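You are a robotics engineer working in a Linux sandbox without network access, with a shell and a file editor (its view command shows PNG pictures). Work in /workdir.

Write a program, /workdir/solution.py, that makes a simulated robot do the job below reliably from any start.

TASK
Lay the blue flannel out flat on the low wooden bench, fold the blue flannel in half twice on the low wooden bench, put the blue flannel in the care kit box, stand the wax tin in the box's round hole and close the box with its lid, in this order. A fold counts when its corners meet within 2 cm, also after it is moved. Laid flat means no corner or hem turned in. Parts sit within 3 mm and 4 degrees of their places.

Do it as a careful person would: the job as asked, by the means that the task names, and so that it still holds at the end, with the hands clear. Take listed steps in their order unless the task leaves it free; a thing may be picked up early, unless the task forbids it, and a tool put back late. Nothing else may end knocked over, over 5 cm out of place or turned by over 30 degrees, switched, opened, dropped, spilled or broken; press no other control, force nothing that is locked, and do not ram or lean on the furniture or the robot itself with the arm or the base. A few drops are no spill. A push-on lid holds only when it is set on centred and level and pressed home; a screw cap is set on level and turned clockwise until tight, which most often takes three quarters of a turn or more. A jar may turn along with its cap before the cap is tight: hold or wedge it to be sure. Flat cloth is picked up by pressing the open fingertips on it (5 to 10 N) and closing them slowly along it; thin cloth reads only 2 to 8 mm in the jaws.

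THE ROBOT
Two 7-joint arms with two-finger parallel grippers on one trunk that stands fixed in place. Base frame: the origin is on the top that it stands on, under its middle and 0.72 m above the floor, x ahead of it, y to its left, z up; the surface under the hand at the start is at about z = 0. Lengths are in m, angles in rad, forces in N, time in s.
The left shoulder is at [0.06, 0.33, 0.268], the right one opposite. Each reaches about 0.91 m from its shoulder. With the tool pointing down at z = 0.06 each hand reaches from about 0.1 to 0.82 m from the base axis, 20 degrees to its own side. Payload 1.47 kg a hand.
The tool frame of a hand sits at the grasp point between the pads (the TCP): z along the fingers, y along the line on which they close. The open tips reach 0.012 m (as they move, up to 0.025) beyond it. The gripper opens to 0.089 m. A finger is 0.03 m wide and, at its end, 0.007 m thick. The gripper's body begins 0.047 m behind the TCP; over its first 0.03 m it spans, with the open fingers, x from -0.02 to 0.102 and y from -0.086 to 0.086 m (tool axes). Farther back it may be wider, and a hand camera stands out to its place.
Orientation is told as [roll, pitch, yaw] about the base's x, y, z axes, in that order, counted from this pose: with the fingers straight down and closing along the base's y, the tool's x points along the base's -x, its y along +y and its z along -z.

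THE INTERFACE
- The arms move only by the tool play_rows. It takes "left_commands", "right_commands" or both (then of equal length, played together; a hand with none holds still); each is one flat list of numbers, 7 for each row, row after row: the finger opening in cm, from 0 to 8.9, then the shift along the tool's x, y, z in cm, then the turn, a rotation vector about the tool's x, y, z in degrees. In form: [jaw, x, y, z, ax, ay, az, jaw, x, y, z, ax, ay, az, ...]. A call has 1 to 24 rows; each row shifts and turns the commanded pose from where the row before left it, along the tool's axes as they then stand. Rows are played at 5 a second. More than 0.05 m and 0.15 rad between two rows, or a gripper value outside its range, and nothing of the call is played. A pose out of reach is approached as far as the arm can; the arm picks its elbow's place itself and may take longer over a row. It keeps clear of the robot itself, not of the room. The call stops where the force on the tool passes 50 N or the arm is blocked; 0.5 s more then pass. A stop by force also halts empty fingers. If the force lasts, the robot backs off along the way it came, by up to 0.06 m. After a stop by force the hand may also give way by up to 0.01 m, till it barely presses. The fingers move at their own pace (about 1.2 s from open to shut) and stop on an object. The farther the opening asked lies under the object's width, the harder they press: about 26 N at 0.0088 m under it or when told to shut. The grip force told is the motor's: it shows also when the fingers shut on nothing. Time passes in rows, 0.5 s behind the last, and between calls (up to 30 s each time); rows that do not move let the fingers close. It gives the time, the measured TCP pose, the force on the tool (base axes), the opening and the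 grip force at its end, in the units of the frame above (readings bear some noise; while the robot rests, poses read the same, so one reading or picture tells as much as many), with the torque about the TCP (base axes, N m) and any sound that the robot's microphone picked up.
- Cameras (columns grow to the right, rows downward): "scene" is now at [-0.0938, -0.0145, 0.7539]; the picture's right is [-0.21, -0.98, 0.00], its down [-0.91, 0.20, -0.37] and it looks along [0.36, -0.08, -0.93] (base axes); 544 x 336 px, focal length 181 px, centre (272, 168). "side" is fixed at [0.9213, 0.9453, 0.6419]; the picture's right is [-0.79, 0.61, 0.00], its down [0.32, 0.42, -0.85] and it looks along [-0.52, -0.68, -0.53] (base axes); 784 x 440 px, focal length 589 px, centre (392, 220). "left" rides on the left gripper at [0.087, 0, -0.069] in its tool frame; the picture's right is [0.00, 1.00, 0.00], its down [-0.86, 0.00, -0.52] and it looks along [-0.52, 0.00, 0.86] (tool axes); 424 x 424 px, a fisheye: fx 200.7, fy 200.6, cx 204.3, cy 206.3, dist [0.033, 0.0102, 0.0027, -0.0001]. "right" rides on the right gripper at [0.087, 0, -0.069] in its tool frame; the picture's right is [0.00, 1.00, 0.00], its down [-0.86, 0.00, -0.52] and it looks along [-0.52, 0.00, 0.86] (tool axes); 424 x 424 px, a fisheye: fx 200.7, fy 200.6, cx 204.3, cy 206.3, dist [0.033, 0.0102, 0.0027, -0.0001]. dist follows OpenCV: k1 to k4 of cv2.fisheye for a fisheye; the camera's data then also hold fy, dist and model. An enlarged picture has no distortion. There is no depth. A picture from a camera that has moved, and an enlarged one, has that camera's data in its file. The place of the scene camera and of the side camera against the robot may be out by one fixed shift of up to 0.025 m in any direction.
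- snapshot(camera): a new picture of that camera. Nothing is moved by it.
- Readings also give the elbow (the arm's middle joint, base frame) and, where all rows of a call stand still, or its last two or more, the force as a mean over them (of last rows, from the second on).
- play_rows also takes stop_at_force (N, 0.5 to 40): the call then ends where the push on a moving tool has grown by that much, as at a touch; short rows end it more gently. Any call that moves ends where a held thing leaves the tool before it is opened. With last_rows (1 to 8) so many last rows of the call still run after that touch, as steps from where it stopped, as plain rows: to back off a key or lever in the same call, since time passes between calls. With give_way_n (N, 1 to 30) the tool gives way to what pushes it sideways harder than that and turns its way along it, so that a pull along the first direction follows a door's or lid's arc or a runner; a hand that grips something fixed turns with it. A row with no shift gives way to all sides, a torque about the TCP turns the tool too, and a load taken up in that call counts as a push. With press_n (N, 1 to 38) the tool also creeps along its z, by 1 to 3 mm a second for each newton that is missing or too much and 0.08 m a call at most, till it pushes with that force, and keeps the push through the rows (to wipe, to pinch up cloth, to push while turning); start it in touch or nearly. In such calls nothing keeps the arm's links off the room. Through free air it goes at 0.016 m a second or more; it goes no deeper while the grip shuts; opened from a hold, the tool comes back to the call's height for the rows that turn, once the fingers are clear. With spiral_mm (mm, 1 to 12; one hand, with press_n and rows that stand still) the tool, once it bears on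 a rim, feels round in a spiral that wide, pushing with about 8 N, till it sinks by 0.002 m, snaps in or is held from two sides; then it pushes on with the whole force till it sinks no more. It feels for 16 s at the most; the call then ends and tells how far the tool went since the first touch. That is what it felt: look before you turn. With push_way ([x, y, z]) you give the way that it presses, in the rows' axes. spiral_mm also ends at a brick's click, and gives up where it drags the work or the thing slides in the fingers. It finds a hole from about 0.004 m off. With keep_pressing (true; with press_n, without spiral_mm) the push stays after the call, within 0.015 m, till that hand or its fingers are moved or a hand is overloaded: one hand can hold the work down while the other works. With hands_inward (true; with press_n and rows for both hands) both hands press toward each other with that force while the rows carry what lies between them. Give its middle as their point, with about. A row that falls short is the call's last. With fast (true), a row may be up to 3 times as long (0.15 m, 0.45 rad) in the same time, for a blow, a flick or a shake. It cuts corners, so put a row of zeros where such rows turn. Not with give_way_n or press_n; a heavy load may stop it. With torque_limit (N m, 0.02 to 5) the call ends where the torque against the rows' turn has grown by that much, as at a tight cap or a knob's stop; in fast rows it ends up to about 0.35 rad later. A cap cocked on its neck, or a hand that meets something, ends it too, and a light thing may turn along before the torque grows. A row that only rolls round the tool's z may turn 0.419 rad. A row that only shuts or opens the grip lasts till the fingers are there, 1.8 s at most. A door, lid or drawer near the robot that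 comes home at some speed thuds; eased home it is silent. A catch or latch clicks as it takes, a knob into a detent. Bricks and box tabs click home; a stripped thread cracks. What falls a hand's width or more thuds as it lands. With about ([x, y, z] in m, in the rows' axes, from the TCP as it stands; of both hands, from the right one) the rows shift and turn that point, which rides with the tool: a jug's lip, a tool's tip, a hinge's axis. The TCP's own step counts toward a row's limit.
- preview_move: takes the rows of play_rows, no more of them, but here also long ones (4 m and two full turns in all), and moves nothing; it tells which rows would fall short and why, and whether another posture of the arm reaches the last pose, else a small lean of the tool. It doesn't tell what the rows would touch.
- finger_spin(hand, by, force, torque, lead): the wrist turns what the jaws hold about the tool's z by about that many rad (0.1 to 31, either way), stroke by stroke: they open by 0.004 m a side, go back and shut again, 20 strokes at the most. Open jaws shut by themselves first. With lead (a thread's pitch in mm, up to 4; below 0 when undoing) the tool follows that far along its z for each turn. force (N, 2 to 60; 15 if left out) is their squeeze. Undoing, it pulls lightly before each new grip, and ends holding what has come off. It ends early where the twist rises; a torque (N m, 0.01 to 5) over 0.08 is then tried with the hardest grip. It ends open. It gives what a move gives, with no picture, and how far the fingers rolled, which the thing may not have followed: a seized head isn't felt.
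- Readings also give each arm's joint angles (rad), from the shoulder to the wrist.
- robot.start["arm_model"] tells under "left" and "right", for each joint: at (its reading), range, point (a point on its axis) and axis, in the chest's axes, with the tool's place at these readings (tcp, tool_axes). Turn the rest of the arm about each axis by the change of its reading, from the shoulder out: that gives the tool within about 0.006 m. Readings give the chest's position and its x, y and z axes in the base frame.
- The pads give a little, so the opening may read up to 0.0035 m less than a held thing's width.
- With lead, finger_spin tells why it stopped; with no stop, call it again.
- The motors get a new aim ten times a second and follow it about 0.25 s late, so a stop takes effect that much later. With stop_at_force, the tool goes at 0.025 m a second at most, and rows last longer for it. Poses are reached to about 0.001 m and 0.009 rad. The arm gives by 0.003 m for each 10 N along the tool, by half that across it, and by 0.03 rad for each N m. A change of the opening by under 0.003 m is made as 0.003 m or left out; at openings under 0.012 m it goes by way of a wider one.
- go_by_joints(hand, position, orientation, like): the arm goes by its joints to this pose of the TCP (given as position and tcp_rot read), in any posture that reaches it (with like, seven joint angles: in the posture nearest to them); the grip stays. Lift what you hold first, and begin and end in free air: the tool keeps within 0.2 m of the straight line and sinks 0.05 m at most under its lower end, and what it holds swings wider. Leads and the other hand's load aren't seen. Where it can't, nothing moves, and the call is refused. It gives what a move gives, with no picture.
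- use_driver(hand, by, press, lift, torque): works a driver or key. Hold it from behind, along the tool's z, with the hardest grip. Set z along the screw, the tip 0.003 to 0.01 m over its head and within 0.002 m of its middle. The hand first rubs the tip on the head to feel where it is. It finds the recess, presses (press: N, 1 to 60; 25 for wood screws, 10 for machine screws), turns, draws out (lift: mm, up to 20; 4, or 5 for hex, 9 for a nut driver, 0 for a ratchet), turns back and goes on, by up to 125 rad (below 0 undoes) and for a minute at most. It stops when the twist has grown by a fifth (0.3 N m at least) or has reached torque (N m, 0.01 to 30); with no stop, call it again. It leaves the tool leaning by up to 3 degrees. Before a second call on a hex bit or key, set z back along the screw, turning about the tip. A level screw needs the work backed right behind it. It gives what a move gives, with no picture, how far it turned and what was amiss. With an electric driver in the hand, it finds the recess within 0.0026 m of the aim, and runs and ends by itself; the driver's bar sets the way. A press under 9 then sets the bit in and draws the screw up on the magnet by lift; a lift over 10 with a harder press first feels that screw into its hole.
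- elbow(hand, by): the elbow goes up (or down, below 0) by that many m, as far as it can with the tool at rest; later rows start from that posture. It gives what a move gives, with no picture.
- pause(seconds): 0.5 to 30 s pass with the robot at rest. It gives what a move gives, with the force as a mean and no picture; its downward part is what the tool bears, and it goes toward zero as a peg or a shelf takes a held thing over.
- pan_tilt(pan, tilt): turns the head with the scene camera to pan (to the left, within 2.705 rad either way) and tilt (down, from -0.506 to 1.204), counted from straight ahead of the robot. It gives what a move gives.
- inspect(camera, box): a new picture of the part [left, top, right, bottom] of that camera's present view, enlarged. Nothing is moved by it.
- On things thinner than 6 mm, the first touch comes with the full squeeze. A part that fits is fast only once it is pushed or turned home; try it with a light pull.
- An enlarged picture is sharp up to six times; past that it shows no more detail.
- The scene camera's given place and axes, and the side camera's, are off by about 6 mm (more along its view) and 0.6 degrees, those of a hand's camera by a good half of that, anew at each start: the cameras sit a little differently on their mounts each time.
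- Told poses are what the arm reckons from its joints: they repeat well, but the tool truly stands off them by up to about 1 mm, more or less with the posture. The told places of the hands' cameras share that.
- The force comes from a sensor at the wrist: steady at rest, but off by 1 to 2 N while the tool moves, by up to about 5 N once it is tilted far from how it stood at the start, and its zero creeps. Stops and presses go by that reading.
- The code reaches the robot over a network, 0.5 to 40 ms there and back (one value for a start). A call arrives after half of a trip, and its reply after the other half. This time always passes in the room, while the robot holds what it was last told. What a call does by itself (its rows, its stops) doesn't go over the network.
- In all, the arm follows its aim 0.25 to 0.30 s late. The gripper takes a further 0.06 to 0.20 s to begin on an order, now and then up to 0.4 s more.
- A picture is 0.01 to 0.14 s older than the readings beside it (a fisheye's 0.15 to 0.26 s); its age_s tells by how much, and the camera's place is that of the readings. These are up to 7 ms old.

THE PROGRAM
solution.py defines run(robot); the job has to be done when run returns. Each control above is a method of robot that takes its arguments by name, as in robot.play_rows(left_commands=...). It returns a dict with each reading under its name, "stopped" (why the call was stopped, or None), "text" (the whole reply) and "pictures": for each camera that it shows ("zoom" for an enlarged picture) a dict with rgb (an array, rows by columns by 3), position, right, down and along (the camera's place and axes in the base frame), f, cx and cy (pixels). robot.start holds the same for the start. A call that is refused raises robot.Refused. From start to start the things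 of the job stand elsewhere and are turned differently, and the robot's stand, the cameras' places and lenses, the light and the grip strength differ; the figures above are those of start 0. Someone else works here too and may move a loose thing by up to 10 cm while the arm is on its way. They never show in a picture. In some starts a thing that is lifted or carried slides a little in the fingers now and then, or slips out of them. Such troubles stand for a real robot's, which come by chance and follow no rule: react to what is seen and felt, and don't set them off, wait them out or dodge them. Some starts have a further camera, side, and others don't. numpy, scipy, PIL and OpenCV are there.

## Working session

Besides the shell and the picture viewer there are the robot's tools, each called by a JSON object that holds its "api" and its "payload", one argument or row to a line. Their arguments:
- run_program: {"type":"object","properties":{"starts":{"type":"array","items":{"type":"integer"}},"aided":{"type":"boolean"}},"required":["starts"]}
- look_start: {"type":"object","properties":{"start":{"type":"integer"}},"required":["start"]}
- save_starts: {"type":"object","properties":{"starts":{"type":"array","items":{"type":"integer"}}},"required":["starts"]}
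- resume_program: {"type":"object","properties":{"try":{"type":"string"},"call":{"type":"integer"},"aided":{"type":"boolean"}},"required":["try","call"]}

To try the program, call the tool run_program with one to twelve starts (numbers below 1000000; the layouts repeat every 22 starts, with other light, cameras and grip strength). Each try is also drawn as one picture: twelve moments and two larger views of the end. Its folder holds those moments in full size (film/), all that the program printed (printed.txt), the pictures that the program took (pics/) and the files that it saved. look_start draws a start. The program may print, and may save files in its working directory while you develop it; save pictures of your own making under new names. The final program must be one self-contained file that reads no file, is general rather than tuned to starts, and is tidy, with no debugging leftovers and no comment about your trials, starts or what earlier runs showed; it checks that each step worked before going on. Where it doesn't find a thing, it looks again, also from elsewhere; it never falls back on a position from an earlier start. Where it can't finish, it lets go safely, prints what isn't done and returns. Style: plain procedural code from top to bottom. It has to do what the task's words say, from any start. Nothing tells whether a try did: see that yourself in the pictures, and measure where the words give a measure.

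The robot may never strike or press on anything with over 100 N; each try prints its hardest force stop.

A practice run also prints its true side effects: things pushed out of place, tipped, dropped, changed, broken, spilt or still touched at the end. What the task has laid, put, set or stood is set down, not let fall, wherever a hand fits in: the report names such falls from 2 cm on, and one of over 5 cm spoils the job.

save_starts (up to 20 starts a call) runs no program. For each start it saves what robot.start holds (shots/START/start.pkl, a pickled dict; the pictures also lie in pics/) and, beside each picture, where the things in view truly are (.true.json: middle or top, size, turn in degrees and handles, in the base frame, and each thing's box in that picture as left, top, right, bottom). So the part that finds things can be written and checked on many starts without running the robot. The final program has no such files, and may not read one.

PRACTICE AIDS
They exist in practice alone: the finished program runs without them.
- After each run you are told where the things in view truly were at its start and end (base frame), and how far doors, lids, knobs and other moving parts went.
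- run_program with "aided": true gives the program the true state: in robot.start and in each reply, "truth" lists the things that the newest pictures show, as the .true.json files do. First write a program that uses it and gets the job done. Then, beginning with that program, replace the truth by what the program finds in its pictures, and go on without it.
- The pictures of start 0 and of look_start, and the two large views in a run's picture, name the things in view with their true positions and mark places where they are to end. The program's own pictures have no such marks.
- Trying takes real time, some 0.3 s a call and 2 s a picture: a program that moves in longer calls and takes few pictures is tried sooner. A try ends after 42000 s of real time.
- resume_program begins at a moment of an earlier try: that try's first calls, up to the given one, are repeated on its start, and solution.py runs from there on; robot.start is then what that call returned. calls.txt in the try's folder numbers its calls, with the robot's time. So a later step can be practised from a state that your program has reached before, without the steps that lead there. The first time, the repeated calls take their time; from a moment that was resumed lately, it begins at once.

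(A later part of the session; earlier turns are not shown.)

```bash
cd /workdir && cat src/clothact.py
```

```text
# ---------------------------------------------------------------- gripping the flannel

def come_down(grips):
    """From above onto the flannel, ready to stop at anything hard."""
    must(move({hand: changed(grip, z=0.05) for hand, grip in grips.items()}, jaw_step=0.02))
    must(move(grips, step=0.01, stop_at_force=12))


def squeeze(tracks, press):
    """Presses the open fingertips on the cloth and shuts them along it."""
    come_down({hand: track[0] for hand, track in tracks.items()})
    play({hand: track[:1] * 2 + track for hand, track in tracks.items()}, press_n=press)
    for _ in range(2):
        if min(ROBOT[hand + "_grasp_force"] for hand in tracks) < 15:
            call("pause", seconds=0.6)
    note_bite(tracks)


def pinch(grips):
    squeeze({hand: list(np.linspace(grip, changed(grip, jaw=0), 5)) for hand, grip in grips.items()}, 7)


def with_opening(p, jaw):
    """The pose with another opening and the fingertips as high as before: wide open, the fingers reach less far."""
    return np.r_[p[:3] + tool_axes(p)[:, 2] * np.interp(jaw, (0.04, 0.06, 0.075, OPEN), (0, 0.004, 0.008, 0.013)), p[3:6], jaw]


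def gather(grips, hem_hand):
    """Pushes both layers up into a ridge between the fingertips, the crease's end first, and then takes that ridge by its top."""
    tracks = {}
    for hand, grip in grips.items():
        jaws = list(np.linspace(grip[6], 0.028, 7))
        jaws = jaws[:1] * 5 + jaws + jaws[-1:] if hand == hem_hand else jaws[:1] * 3 + jaws + jaws[-1:] * 3
        tracks[hand] = [with_opening(grip, jaw) for jaw in jaws]
    come_down({hand: track[0] for hand, track in tracks.items()})
    play(tracks, press_n=7)
    must(move({hand: [changed(grip, z=0.016, jaw=jaw) for jaw in (0.028, 0)] for hand, grip in grips.items()}, rest=2))
    note_bite(tracks)


def scoop(hand, grip, inward):
    """One finger holds the layers down while the other pushes their edge up against it."""
    jaws = list(np.arange(grip[6], 0.0125, -0.005)) + [0.0, 0.0]
    shut = [0.0] + [grip[6] - max(jaw, 0.007) for jaw in jaws[:-1]]
    squeeze({hand: [changed(grip, xy=grip[:2] + inward * by / 2, jaw=jaw) for jaw, by in zip(jaws, shut)]}, 8)


def let_go(hands, opening=0.04):
    """Opens the fingers while they press lightly, which flattens what they held, and draws the hands up."""
    play({hand: [measured(hand)] * 3 + list(np.linspace(measured(hand), changed(measured(hand), jaw=opening), 4)[1:]) for hand in hands}, press_n=3)
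    must(move({hand: [changed(measured(hand), z=0.035), leaned(hand, changed(measured(hand), z=0.1, toward=(0, 0)))] for hand in hands}, step=[0.015, 0.04]))


def free_hands():
    """Sets down whatever the hands hold, opens them and raises them."""
    for hand in HANDS:
        if holds(hand):
            move({hand: changed(measured(hand), z=0.007)}, step=0.02, stop_at_force=5)
    for hand in HANDS:
        p = changed(measured(hand), jaw=max(JAW[hand], width(hand) + 0.02))
        if p[2] < 0.09:
            move({hand: p}, rest=2)
            move({hand: leaned(hand, changed(p, z=0.12, toward=(0, 0)))}, step=0.02, stop_at_force=20)


# ---------------------------------------------------------------- laying the flannel flat
# A corner has its point, its two hems, and a side: which of them leads to the corner that the other hand takes.

def spun(vectors, turn):
    return np.asarray(vectors) @ np.array([heading(turn), left_of(heading(turn))])


def carried(p, pivot, to, turn):
    """A pose after the flannel has been turned about the pivot and brought with it to another place."""
    return np.r_[to + spun(p[:2] - pivot, turn), p[2], p[3] + turn, spun(p[4:6], turn), p[6]]


def carried_corner(corner, to):
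    """A gripped corner as it lies when the hand has gone on to another pose."""
    grip, turn = corner["grip"], to[3] - corner["grip"][3]
    return dict(corner, grip=to, point=to[:2] + spun(corner["point"] - grip[:2], turn), hems=spun(corner["hems"], turn))


def with_grip(corner, bite=0.0):
    """The corner with a grip across its hem, one finger just off the cloth."""
    hem = corner["hems"][corner["side"]]
    inward = left_of(hem) * (1 - 2 * corner["side"])
    return dict(corner, grip=pose(corner["point"] + 0.013 * hem + (V["inset"] + bite / 2) * inward, 0.007, angle_of(hem), 0.04 + bite))


def dragged(hand, corner, anchor):
    """The hand's pose when it has dragged a gripped corner away from the anchor."""
    end = drag_end(hand, anchor, corner["grip"][:2])
    return pose(end, 0.02, corner["grip"][3] + wrap(angle_of(anchor - end) - angle_of(corner["hems"].sum(0))), 0)


def spread_plan(corners, first, held):
    """The paths of both hands till the flannel lies at the work place, or None. The first hand brings its corner to held
    before the other takes its own."""
    trailing = 1 - 2 * corners["right"]["side"]
    centre, along = work_place(trailing)
    back = trailing * left_of(along)
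    line = centre - back * (SIDE / 2 - 0.012)
    taken = {**corners, first: carried_corner(corners[first], held)}
    across = unit(taken["left"]["grip"][:2] - taken["right"]["grip"][:2])
    paths = {}
    for hand, sign in zip(HANDS, (1, -1)):
        grip, hem = taken[hand]["grip"], taken[hand]["hems"][taken[hand]["side"]]
        yaw = grip[3] + wrap(angle_of(-sign * across) - angle_of(hem)) + wrap(angle_of(along) - angle_of(across))
        taking = [corners[hand]["grip"], held, held] if hand == first else [changed(grip, z=0.7), changed(grip, z=0.7), grip]
        paths[hand] = taking + [changed(grip, xy=grip[:2] - 0.008 * sign * across, z=0.12, jaw=0),
                                pose(line + 0.36 * back + 0.115 * sign * along, 0.275, yaw, 0), pose(line + 0.135 * sign * along, 0.01, yaw, 0)]
    paths = best_turns(paths)
    return paths and {"paths": paths, "centre": centre, "along": along, "back": back, "line": line}


def take_corner(hand, grip):
    """Tells whether the fingers got a sound bite."""
    travel({hand: changed(grip, z=0.1)})
    pinch({hand: grip})
    if 0.0018 < width(hand) < 0.012:
        return True
    let_go([hand], grip[6])
    return False


def first_corner(view, bite):
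    """Chooses two neighbouring corners. Returns the hand that takes the surer one, the corners, the plan, and whether the
    second has to be looked for again once the first has been pulled."""
    found, outline = corners_around("left", view["outline"])
    lid_gaps = point_gaps(outline, footprint("lid"))
    for doubt, a, b in neighbours(found, outline)[:6]:
        for corners in sorted(({"left": a, "right": b}, {"left": b, "right": a}), key=lambda c: -pair_room(c["left"]["point"], c["right"]["point"])):
            corners = {hand: with_grip(corner, bite) for hand, corner in corners.items()}
            room = {hand: min(finger_room(corner["grip"]) - 0.002, reach_room(hand, corner["point"]) + 0.05) for hand, corner in corners.items()}
            first = min(HANDS, key=lambda hand: corners[hand]["doubt"] + 100 * (room[hand] < 0) + 2 * (hand == "right")
                        + 8 * (np.linalg.norm(corners[hand]["point"] - outline[lid_gaps.argmin()]) < 0.12 and lid_gaps.min() < 0.012))
            grip, away = corners[first]["grip"], corners[first]["grip"][:2] - corners[other(first)]["grip"][:2]
            held = changed(grip, xy=grip[:2] + unit(away) * max(0.24 - np.linalg.norm(away), 0), z=0.03, jaw=0)
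            if room[first] < 0 or corners[first]["doubt"] > 6:
                continue
            if (lid_gaps.min() < 0.012 or room[other(first)] < 0 or corners[other(first)]["doubt"] > 3 or finger_room(held) < 0
                    or pair_room(corners["left"]["point"], corners["right"]["point"]) < -0.06):
                tail = lid_gaps.argmin() if lid_gaps.min() < 0.012 else np.linalg.norm(outline - grip[:2], axis=1).argmax()
                held = dragged(first, corners[first], outline[tail])
                moved = carried_corner(corners[first], held)
                hem = unit(moved["hems"].sum(0) + moved["hems"][moved["side"]])
                corners[other(first)] = with_grip({"point": moved["point"] + 0.28 * hem, "hems": np.array([-hem, -hem]), "side": 1 - moved["side"]})
            plan = spread_plan(corners, first, held)
            log("pair", doubt, first, corners, held, bool(plan))
            if plan:
                note_pair(corners, first, held)
                return first, corners, plan, np.linalg.norm(held[:2] - grip[:2]) > 0.002
    raise Trouble("no corner can be taken")


def second_corner(first, corner, near, bite):
    """Looks with the free hand for the neighbour of the corner that the first hand holds."""
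    hand = other(first)
    found, outline = corners_around(hand, rectangle(near, 0, (0.21, 0.21)))
    found = [c for c in found if 0.15 < np.linalg.norm(c["point"] - corner["point"]) < 0.32]
    for doubt, a, b in neighbours([dict(corner, doubt=0.0)] + found, outline):
        if doubt < 8 and ("grip" in a or "grip" in b):
            corners = {first: a, hand: with_grip(b, bite)} if "grip" in a else {first: b, hand: with_grip(a, bite)}
            plan = finger_room(corners[hand]["grip"]) > 0.002 and reach_room(hand, corners[hand]["point"]) > -0.05 and spread_plan(corners, first, corner["grip"])
            log("second", doubt, corners[hand], bool(plan))
            if plan:
                note_pair(corners, first, corner["grip"])
                return corners, plan
    raise Trouble("no second corner can be taken")


def trail(hand, end):
    """Lays what hangs from one hand out in a line, from above the anchor to the end."""
    must(move({hand: [leaned(hand, changed(end, xy=hanging_anchor(hand), z=0.3)), end]}, step=0.035))
    AT["flannel"] = (hanging_anchor(hand) + end[:2]) / 2


def hanging_anchor(hand):
    return work_place(-1)[0] + np.array([0.04, -0.17] if hand == "left" else [0.0, 0.19])


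def pull_taut(plan):
    """Moves the raised hands apart till the hem between them pulls; returns half their distance."""
    tops, along = {hand: path[4] for hand, path in plan["paths"].items()}, plan["along"]
    middle, pulls = (tops["left"][:2] + tops["right"][:2]) / 2, []
    for half in (0.11, 0.119, 0.125, 0.129, 0.132, 0.135, 0.1375, 0.14, 0.1425):
        must(move({hand: leaned(hand, changed(tops[hand], xy=middle + sign * along * half)) for hand, sign in zip(HANDS, (1, -1))}))
        pulls.append((np.array(ROBOT["right_wrist_force"]) - ROBOT["left_wrist_force"])[:2] @ along / 2)
        if pulls[-1] > min(pulls[0], 0.3) + 0.6:
            break
    log("span", 2 * half, np.round(pulls, 2))
    STAT.append("span%.0f" % (2000 * half))
    return half - 0.002 * (pulls[-1] > 2)


def lay_out(plan):
    """Lifts the flannel by the two corners held and lays it down, its lower hem grazing the bench so that it trails."""
    paths, along, back = plan["paths"], plan["along"], plan["back"]
    must(move({hand: path[3] for hand, path in paths.items()}, step=0.025))
    if not all(map(holds, HANDS)):
        raise Trouble("a corner slipped out of the fingers")
    half = pull_taut(plan)
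    spy("taut", np.r_[plan["line"] + 0.3 * back, 0.15], 0.32)
    must(move({hand: [leaned(hand, changed(paths[hand][5], xy=plan["line"] + back * behind + sign * along * half, z=z))
                      for behind, z in ((0.22, 0.237), (0.03, 0.022), (0, 0.007))] for hand, sign in zip(HANDS, (1, -1))}, step=0.03))
    let_go(HANDS)
    AT["flannel"] = plan["centre"]


def spread(view, bite):
    """Takes the flannel by two neighbouring corners and lays it out. Where one slips, the other is kept."""
    first, corners, plan, look_again = first_corner(view, bite)
    path = plan["paths"][first]
    corner, near = dict(corners[first], grip=path[0]), corners[other(first)]["point"]
    if not take_corner(first, path[0]):
        return False
    must(move({first: [changed(path[0], z=0.03, jaw=0), path[1]]}, step=0.025))
    for _ in range(4):
        if look_again:
            corners, plan = second_corner(first, carried_corner(corner, measured(first)), near, bite)
        hand, look_again = other(first), True
        corners = {first: corner, hand: dict(corners[hand], grip=plan["paths"][hand][2])}
        near = corners[hand]["point"]
        if not take_corner(hand, corners[hand]["grip"]):
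            bite = min(bite + 0.01, 0.02)
            continue
        try:
            lay_out(plan)
            return True
        except Trouble:
            STAT.append("slip")
            if holds("left") == holds("right"):
                raise
        first = "left" if holds("left") else "right"
        corner = corners[first]
        move({other(first): leaned(other(first), changed(measured(other(first)), z=max(measured(other(first))[2], 0.12), jaw=0.04))})
        travel({})
        end = dragged(first, carried_corner(corner, measured(first)), hanging_anchor(first))
        end[3] = within_turn(first, end[:2], end[3])
        trail(first, end)
        near = end[:2] + 0.26 * unit(hanging_anchor(first) - end[:2])
    raise Trouble("the flannel would not spread")


def shake_out(view):
    """Lifts the flannel by its top layer near a corner, so that its folds fall open, and lays it down in a line."""
    spots = view["points"][cv2.distanceTransform(view["mask"], cv2.DIST_L2, 3) > 18][::7, :2]
    gaps = np.array([point_gaps(spots, thing) for thing in things()])
    gaps[0] = np.abs(gaps[0] + WALL / 2)
    room = np.minimum(gaps.min(0) - 0.035, 0.75 - np.linalg.norm(spots - SHOULDER["left"], axis=1))
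    spot = spots[(np.linalg.norm(spots - view["centre"], axis=1) + 10 * np.minimum(room, 0)).argmax()]
    grip = best_turn("left", leaned("left", pose(spot, 0.01, angle_of(spot - view["centre"]), 0.036)))
    travel({"left": changed(grip, z=0.1)})
    pinch({"left": grip})
    if not holds("left"):
        raise Trouble("the fingers caught nothing")
    must(move({"left": leaned("left", changed(grip, z=0.2, jaw=0))}, step=0.03))
    anchor = hanging_anchor("left")
    end = drag_end("left", anchor, anchor)
    yaw = within_turn("left", end, grip[3])
    must(move({"left": leaned("left", pose((anchor + end) / 2, 0.41, yaw, 0))}, rest=4))
    trail("left", pose(end, 0.008, yaw, 0))
    let_go(["left"])


def stretch_hem(view):
    """Strokes the corners of the shortest hem outward under the shut fingertips."""
    corners = corners_of(view)
    lengths = side_lengths(corners)
    pairs = [max(((k, (k + 1) % 4), ((k + 1) % 4, k)), key=lambda p: pair_room(corners[p[0]], corners[p[1]])) for k in range(4)]
    for k in np.argsort(lengths):
        paths = {}
        for hand, (end, far) in zip(HANDS, (pairs[k], pairs[k][::-1])):
            diagonal = unit(corners[end] - corners.mean(0))
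            out = unit(diagonal + V["hemward"] * unit(corners[end] - corners[far]))
            start = corners[end] - 0.016 * diagonal
            strokes = [leaned(hand, pose(start + s * out, 0.007, angle_of(out) + np.pi / 2, 0)) for s in np.arange(0, 0.028 + 0.6 * (SIDE - lengths[k]), 0.002)]
            free = np.cumprod([finger_room(p) > 0.002 and reach_room(hand, p[:2]) > -0.06 for p in strokes]).sum()
            paths[hand] = [strokes[0], strokes[free - 1]] if free else None
        paths = all(paths.values()) and best_turns(paths)
        if paths:
            STAT.append("hem%.0f" % (1000 * lengths[k]))
            travel({hand: leaned(hand, changed(path[0], z=0.08)) for hand, path in paths.items()})
            come_down({hand: path[0] for hand, path in paths.items()})
            play({hand: [path[0]] * 3 + list(np.linspace(path[0], path[1], 7)) for hand, path in paths.items()}, press_n=V["stroke n"])
            must(move({hand: [changed(measured(hand), z=0.04), leaned(hand, changed(measured(hand), z=0.1, jaw=0.04))] for hand in HANDS}))
            return


# ---------------------------------------------------------------- folding the flannel

def tipped(p, way, angle):
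    """The pose with the wrist tipped along way about the fingertips."""
    return pose_of(p[:3], Rot.from_rotvec(np.r_[left_of(way) * angle, 0]).as_matrix() @ tool_axes(p), p[3], p[6])


def leave_crease(hands, way, ahead, rise):
    """Opens the fingers backward and draws the hands away forward, so that the crease lies down."""
    paths = {}
    for hand in hands:
        p = changed(measured(hand), jaw=0.016)
        closing = tool_axes(p)[:, 1]
        p[:3] -= 0.004 * closing * np.sign(closing[:2] @ way)
        away = changed(p, xy=p[:2] + ahead * way, z=p[2] + rise)
        paths[hand] = [p, away, leaned(hand, changed(away, z=0.1, toward=(0, 0)))]
    must(move({hand: path[0] for hand, path in paths.items()}, rest=2))
    must(move({hand: path[1:] for hand, path in paths.items()}, step=[0.008, 0.03]))


def fold(grips, take, middle, way, landing):
    """Takes the flannel on the line of the fold, lifts it till both halves hang, and lays them down together around middle.
    landing: the poses on the way down, each as how far behind the crease's place, how high and how far tipped."""
    pivot, across = (grips["left"][:2] + grips["right"][:2]) / 2, grips["left"][:2] - grips["right"][:2]
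    turn = wrap(angle_of(left_of(way)) - angle_of(across), np.pi)
    crease, paths = middle + way * (SIDE / 4 - 0.008), {}
    share = next((share for share in (1, 0.8, 0.6, 0.4, 0.2) if all(
        within_reach(hand, tipped(carried(grip, pivot, crease + 0.025 * way, turn), way, share * landing[-1][2])) for hand, grip in grips.items())), 0)
    STAT.append("tip%.2f" % (share * landing[-1][2]))
    for hand, grip in grips.items():
        down = [tipped(changed(carried(grip, pivot, crease - behind * way, turn), z=z, jaw=0), way, share * tip) for behind, z, tip in landing]
        top = changed(grip, z=down[0][2], jaw=0)
        paths[hand] = [grip, top, carried(top, pivot, (pivot + crease - landing[0][0] * way) / 2, turn / 2)] + down
    paths = best_turns(paths)
    if paths is None:
        raise Trouble("the hands have no room to fold")
    log("fold paths", paths, way_gap(paths["left"], paths["right"]))
    travel({hand: changed(path[0], z=0.1) for hand, path in paths.items()})
    take({hand: path[0] for hand, path in paths.items()})
    spy("fold pinched", np.r_[pivot, 0.02], 0.17)
    if min(map(width, HANDS)) < 0.0015:
        let_go(HANDS, grips["left"][6])
        raise Trouble("the fingers caught too little")
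    AT["flannel"] = middle
    must(move({hand: path[1:4] for hand, path in paths.items()}, step=0.025, rest=2))
    note_bite(paths)
    spy("fold top", np.mean([path[3][:3] for path in paths.values()], 0) - [0, 0, 0.08], 0.2)
    must(move({hand: path[4:] for hand, path in paths.items()}, step=0.02))
    spy("fold landed", np.r_[middle, 0.01], 0.18)
    leave_crease(HANDS, way, 0.025, 0.006)


def fold_first(view):
    """Returns the way from the open hems to the crease."""
    corners = corners_of(view)
    mids = (corners + np.roll(corners, -1, 0)) / 2
    k = max(range(4), key=lambda k: pair_room(mids[k], mids[k - 2]))
    along = unit(mids[k] - mids[k - 2])
    middle, way = strip_place(along)
    grips = {hand: pose(mid - sign * 0.012 * along, 0.007, angle_of(along), 0.045) for hand, mid, sign in zip(HANDS, (mids[k], mids[k - 2]), (1, -1))}
    fold(grips, pinch, middle, way, V["land1"])
    return way


def edge_toward(view, out):
    """The middle of the side of the folded flannel that faces about this way, on its very edge, and the side's normal."""
    corners = corners_of(view)
    sides = np.roll(corners, -1, 0) - corners
    k = cross(out, sides / side_lengths(corners)[:, None]).argmax()
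    mid, out = corners[k] + sides[k] / 2, -left_of(unit(sides[k]))
    d = view["outline"] - mid
    near = (np.abs(cross(out, d)) < 0.02) & (np.abs(d @ out) < 0.04)
    return mid + out * np.median(d[near] @ out), out


def fold_second(view, first_way):
    """Folds the doubled flannel. The hands lean outward, so that the pads' outer corners bear on the crease and on the hems."""
    crease, hem = (edge_toward(view, sign * first_way)[0] for sign in (1, -1))
    hem_hand = "left" if hem[1] > crease[1] else "right"
    ends = {hem_hand: hem, other(hem_hand): crease}
    across = unit(ends["left"] - ends["right"])
    way = -left_of(across)
    grips = {hand: pose(ends[hand] - 0.017 * sign * across, 0.012, angle_of(-sign * across), 0.08, 0.25 * sign * across) for hand, sign in zip(HANDS, (1, -1))}
    fold(grips, lambda grips: gather(grips, hem_hand), (crease + hem) / 2 - 0.01 * way, way, V["land2"])
    return way


def into_box(view, first_way, second_way):
    """Takes the folded flannel by its last crease and draws it low over the box's near wall onto the felt."""
    crease, out = edge_toward(view, second_way)
    aside = -np.sign(left_of(out) @ first_way) * 0.015
    point, forward = crease + aside * left_of(out), heading(AT["box"][2])
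    felt = AT["box"][:2] - 0.035 * left_of(forward)
    forward *= np.sign(forward @ (felt - point))
    grip = pose(point - (V["inside"] - 0.01) / 2 * out, 0.01, angle_of(out) + np.pi / 2, V["inside"] + 0.01, 0.07 * out)
    held = changed(grip, xy=point - 0.02 * out, z=0.04, jaw=0, toward=(0, 0))
    yaw = grip[3] + wrap(angle_of(forward) - angle_of(out))
    over = [leaned("left", pose(felt + aside * left_of(forward) + ahead * forward, z, yaw, 0))
            for ahead, z in ((-0.17, 0.035), (-0.135, 0.07), (-0.07, 0.07), (0.01, 0.05), (0.055, 0.016))]
    path = best_turn("left", [grip, held] + over)
    travel({"left": changed(path[0], z=0.1)})
    scoop("left", path[0], -out)
    must(move({"left": path[1]}, step=0.015, rest=2))
    note_bite(["left"])
    spy("scoop lifted", np.r_[point - 0.04 * out, 0.02], 0.12)
    if not holds("left"):
        raise Trouble("the fingers caught nothing")
    AT["flannel"] = felt
    must(move({"left": path[2:]}, step=0.02))
    note_bite(["left"])
    spy("box landed", np.r_[felt, 0.03], 0.16)
    leave_crease(["left"], forward, 0.02, 0.025)


def lies_in_box(view):
    felt = placed(AT["box"], [0, -0.035, 0])
    return inside(rectangle(felt, AT["box"][2], (0.2, 0.2)), view["outline"]) > -0.003


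def pack_flannel():
    """Looks at the flannel and does the next thing that it needs, till it lies in the box, folded twice."""
    folds, ways, hems, loose, bite, expected, failures = -1, [None, None], 0.0, True, 0.0, -1, 0
    while ROBOT["clock"] < V["limit"]:
        try:
            view = see_flannel((0.39, 0.39, 0.33, 0.26)[expected + 1])
            shown = folds_shown(view)
            failures *= shown == folds
            folds = expected = shown if shown is not None and shown <= folds + 1 and failures < 3 else -1
            cloth_stat(shown, view)
            if folds == 0:
                hems, loose, expected = 0.0, False, 1
                ways[0] = fold_first(view)
            elif folds == 1:
                expected = 2
                ways[1] = fold_second(view, ways[0])
            elif folds == 2:
                locate("box")
                if lies_in_box(view):
                    return
                into_box(view, *ways)
            elif view["area"] > 0.8 * SIDE**2 and squarely(view) and side_lengths(corners_of(view)).sum() > hems + 0.004:
                hems = side_lengths(corners_of(view)).sum()
                stretch_hem(view)
            elif (not loose and view["area"] < 0.62 * SIDE**2) or point_gaps(view["outline"], footprint("box")).min() < -0.02:
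                hems, loose = 0.0, True
                STAT.append("shake")
                shake_out(view)
            else:
                hems, loose = 0.0, False
                loose = not spread(view, bite)
                bite = min(bite + 0.01, 0.02) if loose else 0.0
        except Trouble as trouble:
            note_trouble(trouble)
            failures += 1
            free_hands()
            find_things(sweep(0))
    raise Trouble("the flannel would not lie as it should")
```

```bash
cd /workdir && cat src/find.py src/rigidact.py src/e7.py
```

```text
# ---------------------------------------------------------------- looking for things

SWEEPS = ([(0.69, 0.27), (0.47, 0.05), (0.25, -0.17)], [(0.3, 0.45), (0.55, -0.05), (0.22, 0.02)])
MIDDLE = np.array([0.45, 0.05])


def sweep(k):
    """Pictures of the whole bench, from high up."""
    TAG[0] = "sweep"
    return [look_down(xy, 0.42, -2.4, ahead=0.04) for xy in SWEEPS[k % 2]]


def guess(name, pics, centre, half):
    """A thing's place in these pictures, or None. The lid may lie on the bench, on the box or against it."""
    rough, fit, heights = {"box": (rough_box, fit_box, [RIM]), "lid": (rough_lid, fit_lid, [LID_TOP, LID_SEATED, 0.03]),
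                           "tin": (rough_tin, fit_rings, [TIN_TOP, TIN_TOP + 0.01])}[name]
    best, most = None, -1.0
    for z in heights:
        place = rough(pics, centre, half, z)
        if place is not None:
            place, share = fit(pics, place)
            best, most = (place, share) if share > most else (best, most)
        if most > 0.7:
            break
    return best, most


def search(name, pics=None):
    """The rough place of a thing, wherever on the bench it is."""
    for k in range(4):
        pics = pics or sweep(k)
        if name == "flannel":
            views = [view for view in (cloth_view(pic, pic["position"], 0.45) for pic in pics) if view]
            place = max(views, key=lambda view: view["area"] * (1 + view["whole"]))["centre"] if views else None
        else:
            place = guess(name, pics, MIDDLE, 0.55)[0]
        if place is not None:
            return place
        pics = None
    raise Trouble("the %s is nowhere to be seen" % name)


def locate(name, yaw=None):
    """Measures the box, the lid or the tin from above; returns that picture."""
    for k in range(5):
        TAG[0] = name
        pic = look_down(AT[name], 0.22 if name == "tin" else 0.33, yaw, aside=(0, 0, 0.03, -0.03, 0)[k])
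        place, share = guess(name, [pic], AT[name], 0.3)
        if place is None or (k == 2 and share < 0.4):
            AT[name] = search(name)
            continue
        moved, AT[name] = np.linalg.norm(place[:2] - AT[name][:2]), place
        check(name, place, share)
        if moved < 0.03 and share > (0.5 if k < 3 else 0.25):
            return pic
    raise Trouble("could not measure the " + name)


def margin_round(outline, margin):
    out = outline - outline.mean(0)
    return np.c_[outline + margin * out / np.linalg.norm(out, axis=1)[:, None], np.zeros(len(out))]


def see_flannel(height):
    """A view of the whole flannel from above, from an enlarged picture if that shows it whole."""
    for _ in range(5):
        TAG[0] = "flannel"
        z = 0.012 if "box" in AT and point_gaps(AT["flannel"], footprint("box")) < 0 else 0.002
        view = cloth_view(look_down(AT["flannel"], height), AT["flannel"], z=z)
        if view is None:
            AT["flannel"] = search("flannel")
            continue
        AT["flannel"] = (view["outline"].min(0) + view["outline"].max(0)) / 2
        if view["whole"]:
            TAG[0] = "zoom"
            close = cloth_view(enlarged(view["pic"], margin_round(view["outline"], 0.02)), AT["flannel"], z=z)
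            return close if close and close["whole"] else view
        height = min(height + 0.06, 0.45)
    raise Trouble("could not see the whole flannel")


def circle(hand, outline, enlarge=True):
    """Plain and enlarged pictures of what lies within an outline, from up to four sides."""
    centre, radius = cv2.minEnclosingCircle(outline.astype(np.float32))
    centre, height = np.array(centre), np.clip(2 * radius + 0.05, 0.28, 0.4)
    turns = angle_of(centre - SHOULDER[hand]) - 1.0 - 0.95 * np.arange(4)
    plain, close = [], []
    for yaw, ahead, aside, higher in zip(turns, (0.07, 0.04, 0.03, 0.08), (0.06, -0.06, 0.06, -0.06), (0.04, 0, 0, 0.04)):
        p = look_pose(hand, centre, height + higher, yaw, ahead, aside)
        if holds(other(hand)) and route_gap([(hand, p)]) < 0.015:
            continue
        TAG[0] = "survey"
        plain.append(look_from(hand, p))
        TAG[0] = "close"
        if enlarge:
            close.append(enlarged(plain[-1], margin_round(outline, 0.02)))
    if not MOUNT[hand].any():
        calibrate(hand, ROBOT["bench pictures"] + plain, centre)
        ROBOT["bench pictures"] += plain
    return plain, close


def corners_around(hand, outline):
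    """The likely corners of the flannel within an outline, and the flannel's own outline."""
    plain, close = ([view for view in (cloth_view(pic, outline.mean(0), 0.32) for pic in pics) if view] for pics in circle(hand, outline))
    if not plain:
        raise Trouble("the flannel is not where it was")
    corners = likely_corners(close)
    note_corners(corners)
    return corners, max(plain, key=lambda view: view["area"] * (1 + view["whole"]))["outline"]


def find_things(pics):
    for name in ("box", "lid", "tin"):
        AT[name] = search(name, pics)
        check(name, AT[name], 1)


def survey():
    """Finds all four things, and how the left camera sits on its hand."""
    pics = sweep(0)
    learn_bench(pics)
    ROBOT["bench pictures"] = list(pics)
    AT["flannel"] = search("flannel", pics)
    for k in range(3):
        circle("left", rectangle(AT["flannel"] + 0.1 * np.sign(k) * heading(2.5 * k), 0, (0.2, 0.2)), enlarge=False)
        if MOUNT["left"].any():
            return find_things(pics)
    raise Trouble("could not find how the camera sits on the hand")

# ---------------------------------------------------------------- handling the tin and the lid

def grasp(grip, least, most):
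    """Comes down on a thing, shuts the left hand on it and checks its width."""
    must(move({"left": changed(grip, z=grip[2] + 0.03)}))
    must(move({"left": grip}, step=0.01, stop_at_force=8))
    must(move({"left": changed(grip, jaw=0)}, rest=2))
    note_bite(["left"])
    if not least < width("left") < most:
        raise Trouble("the fingers missed")


def seat(goal):
    """Lowers what the left hand holds to the goal, feeling for the way in if it meets an edge. Returns how far it stays above."""
    must(move({"left": changed(goal, z=goal[2] + 0.014)}, step=0.02, rest=1))
    move({"left": changed(goal, z=goal[2] - 0.004)}, step=0.002, stop_at_force=4)
    STAT.append("touch%.1f" % (1000 * (measured("left")[2] - goal[2])))
    if measured("left")[2] > goal[2] + 0.002:
        play({"left": [measured("left")] * 3}, press_n=8, spiral_mm=5)
        STAT.append("spiral%.1f" % (1000 * (measured("left")[2] - goal[2])))
    return measured("left")[2] - goal[2]


def release():
    p = changed(measured("left"), jaw=width("left") + 0.022)
    must(move({"left": p}, rest=2))
    must(move({"left": leaned("left", changed(p, z=max(p[2] + 0.05, 0.1), toward=(0, 0)))}, step=0.02))


def height_at(xy, about, yaw, press):
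    """Presses on a top with the shut fingertips and tells how high it is."""
    p = leaned("left", pose(xy, about, yaw, 0))
    travel({"left": changed(p, z=about + 0.06)})
    must(move({"left": changed(p, z=about + 0.016)}, step=0.01, jaw_step=0.02, rest=1))
    move({"left": changed(p, z=about - 0.008)}, step=0.002, stop_at_force=3)
    top = measured("left")[2]
    if press:
        play({"left": [measured("left")] * 8}, press_n=press)
        top = min(top, measured("left")[2] + 0.0003 * press)
    STAT.append("top%.1f" % (1000 * top))
    must(move({"left": changed(p, z=about + 0.06, jaw=0.02)}, step=0.02))
    return top


def place_tin():
    """Tells whether the tin stands in the hole; if not, carries it there, low over the bench."""
    end_yaw = best_turn("left", pose(AT["box"], 0.1, AT["box"][2] + np.pi / 2, 0), 2 * np.pi)[3]
    locate("box", end_yaw)
    hole, outward = placed(AT["box"], HOLE), left_of(heading(AT["box"][2]))
    end_yaw += wrap(angle_of(outward) - end_yaw)
    boxed = point_gaps(AT["tin"][:2], footprint("box")) < 0.03
    yaw = end_yaw if boxed else within_turn("left", AT["tin"][:2], end_yaw + wrap(angle_of(-AT["tin"][:2]) - end_yaw))
    locate("tin", yaw)
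    tin, top = AT["tin"][:2].copy(), TIN_TOP
    boxed = point_gaps(tin, footprint("box")) < 0
    if boxed:
        top = height_at(tin, TIN_TOP + FLOOR, end_yaw, 0)
        STAT.append("tin off%.1f" % (1000 * np.linalg.norm(tin - hole[:2])))
        if top < TIN_TOP + FLOOR + 0.0015 and np.linalg.norm(tin - hole[:2]) < 0.012:
            return True
    grip = pose(tin, top - 0.014 - 0.005 * (not boxed), yaw, 0.078)
    must(move({"left": changed(grip, z=0.08)}))
    grasp(grip, 0.046, 0.056)
    ready = pose(hole[:2] + 0.087 * outward, 0.03, end_yaw, 0)
    if boxed:
        path = [changed(grip, z=0.07, jaw=0), changed(ready, z=0.07)]
    else:
        along = heading(AT["box"][2]) * np.clip((tin - ready[:2]) @ heading(AT["box"][2]), -0.19, 0.19)
        path = [changed(grip, z=0.03, jaw=0), changed(ready, xy=ready[:2] + along)]
    AT["tin"][:2] = (tin + ready[:2]) / 2
    must(move({"left": path + [ready]}, step=0.03, rest=1))
    AT["tin"][:2] = ready[:2]
    TAG[0] = "tin held"
    pic, hand = picture("left"), measured("left")
    held, plain = fit_rings([pic], np.r_[hand[:2], 0, hand[2] + top - grip[2]], lifts=np.arange(-0.008, 0.005, 0.002))
    hole, plainer = fit_rings([pic], np.r_[hole[:2], 0, INSERT], (HOLE_RADIUS,))
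    foot = held[3] - TIN_TOP - hand[2]
    STAT.append("held x%.1f z%.1f s%.2f/%.2f" % ((held[:2] - hand[:2]) @ outward * 1000, foot * 1000, plain, plainer))
    if min(plain, plainer) < 0.5 or np.linalg.norm(held[:2] - hand[:2]) > 0.008:
        raise Trouble("the tin has slid in the fingers")
    goal = leaned("left", pose(hole[:2] + hand[:2] - held[:2], FLOOR - foot, hand[3], 0))
    must(move({"left": [changed(p, z=RIM + 0.005 - foot) for p in (ready, goal)]}, step=0.025))
    AT["tin"][:2] = hole[:2]
    seat(goal)
    release()
    return False


def lid_turns():
    """The hand's yaws at the lid and at the box, with the lid's short side along the hand's x."""
    options = []
    for k, m in product(range(-4, 3), range(-4, 3)):
        path = [pose(AT["lid"], 0.1, AT["lid"][2] + k * np.pi, 0), pose(AT["box"], 0.1, AT["box"][2] + m * np.pi, 0)]
        options.append((10 * min(wrist_room("left", path), 0.9) - abs(path[1][3] - path[0][3]), path[0][3], path[1][3]))
    return max(options)[1:]


def see_lid():
    """Measures the lid from two places, with its height and its tilt. Returns the hand's yaw at the lid."""
    pic = locate("lid", lid_turns()[0])
    TAG[0] = "lid close"
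    yaw = lid_turns()[0]
    near = look_from("left", leaned("left", pose(AT["lid"], AT["lid"][3] + 0.11, yaw, OPEN)))
    lid, share = fit_lid([pic, near], AT["lid"], np.eye(6))
    check("lid", lid, share)
    if share < 0.5:
        raise Trouble("the lid is not where it was")
    AT["lid"] = lid
    return lid_turns()[0]


def place_lid():
    """Tells whether the lid sits on the box; if not, sets it on, or else down in front of the box for a new start."""
    if point_gaps(AT["lid"][:2], footprint("box")) > 0.05:
        locate("box", lid_turns()[1])
    yaw, lid = see_lid(), AT["lid"].copy()
    end_yaw, on_bench = lid_turns()[1], lid[3] < LID_TOP + 0.005
    STAT.append("lid z%.1f t%.1f" % (1000 * lid[3], np.degrees(np.hypot(*lid[4:]))))
    if abs(lid[3] - LID_SEATED) < 0.008 and np.hypot(*lid[4:]) < 0.05:
        spot = lid[:2] + 0.04 * unit(SHOULDER["left"] - lid[:2])
        if height_at(spot, LID_SEATED, angle_of(lid[:2] - spot) - np.pi / 2, 12) < LID_SEATED + 0.0018:
            return True
    grip = leaned("left", pose(placed(lid, [0, 0, 0.005]), max(lid[3], LID_TOP) + 0.005 if not on_bench else LID_TOP + 0.005, yaw, 0.06))
    must(move({"left": changed(grip, z=grip[2] + 0.06)}))
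    grasp(grip, 0.012, 0.028)
    toward = heading(AT["box"][2]) * np.sign(heading(AT["box"][2]) @ AT["box"][:2])
    ready = pose(AT["box"][:2] - 0.27 * toward, 0.035, end_yaw, 0)
    goal = leaned("left", pose(AT["box"], LID_SEATED + 0.005, end_yaw, 0))
    if on_bench:
        AT["lid"][:2] = (lid[:2] + ready[:2]) / 2
        must(move({"left": [changed(grip, z=0.035, jaw=0), ready]}, step=0.025, turn=0.08, rest=1))
        AT["lid"][:3] = [*ready[:2], end_yaw]
        TAG[0] = "lid held"
        pic, hand = picture("left"), measured("left")
        held, share = fit_lid([pic], np.r_[hand[:2], hand[3], hand[2] - 0.005, 0, 0], np.vstack([np.r_[heading(hand[3]), 0, 0, 0, 0], np.eye(6)[2:5]]))
        check("lid", held, share)
        off = held[:2] - hand[:2]
        STAT.append("held x%.1f z%.1f a%.1f s%.2f" % (off @ heading(hand[3]) * 1000, (held[3] - hand[2] + 0.005) * 1000, np.degrees(held[2] - hand[3]), share))
        if share < 0.75 or held[3] < hand[2] - 0.009 or np.linalg.norm(off) > 0.005:
            raise Trouble("the lid has slid in the fingers")
        goal = changed(goal, xy=goal[:2] - off, yaw=end_yaw - held[2] + hand[3])
        must(move({"left": [changed(ready, z=0.09), changed(goal, z=0.09)]}, step=0.03))
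        if seat(goal) < 0.0035:
            AT["lid"] = np.r_[AT["box"][:3], LID_SEATED, 0, 0]
            release()
            return False
    must(move({"left": [changed(measured("left"), z=0.095), changed(ready, z=0.095), ready]}, step=0.025))
    AT["lid"] = np.r_[ready[:2], end_yaw, LID_TOP, 0, 0]
    free_hands()
    return False


def persist(step, what):
    """Repeats a step till it finds its work done."""
    for _ in range(V["tries"]):
        try:
            if step():
                return
        except Trouble as trouble:
            note_trouble(trouble)
            free_hands()
    raise Trouble(what)

ORDER = XORDER

def run(robot):
    ROBOT.update(robot.start, robot=robot)
    k = int(np.argmin(np.linalg.norm(np.array(ORDER) - robot.start["left_position"], axis=1)))
    early = k % 2
    V.update({"inset": (0.012, 0.016)[k // 2 % 2], "hemward": (0, 1)[k // 4 % 2], "stroke n": (4, 2.5)[k // 3 % 2], "side": (1, -1)[k // 6 % 2], "inside": (0.03, 0.034)[k // 2 % 2], "limit": 400, "tries": 5})
    t1, t2 = (0.0, 0.35, 0.35)[k % 3], 0.55
    V["land1"] = ((0.242, 0.155, t1 * (k % 3 == 2)), (0.117, 0.111, t1 * (1 if k % 3 == 2 else 0.3)), (0.025, 0.02, t1), (0, 0.009, t1))
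    V["land2"] = ((0.235, 0.151, t2 * early), (0.11, 0.107, t2 * (1 if early else 0.3)), (0.025, 0.023, t2), (0, 0.012, t2))
    V.update(XVAR)
    log(k, V); print("k", k)
    for part in (survey, pack_flannel, lambda: persist(place_tin, "tin"), lambda: persist(place_lid, "lid")):
        try:
            part()
        except Trouble as e:
            note_trouble(e); free_hands()
        except Exception:
            log(traceback.format_exc()); STAT.append(traceback.format_exc()[-150:])
            free_hands()
        STAT.append("@%.0f\n" % ROBOT["clock"])
    travel({})
    log("STAT", *STAT)
    print("real", round(time.time() - T0))
```

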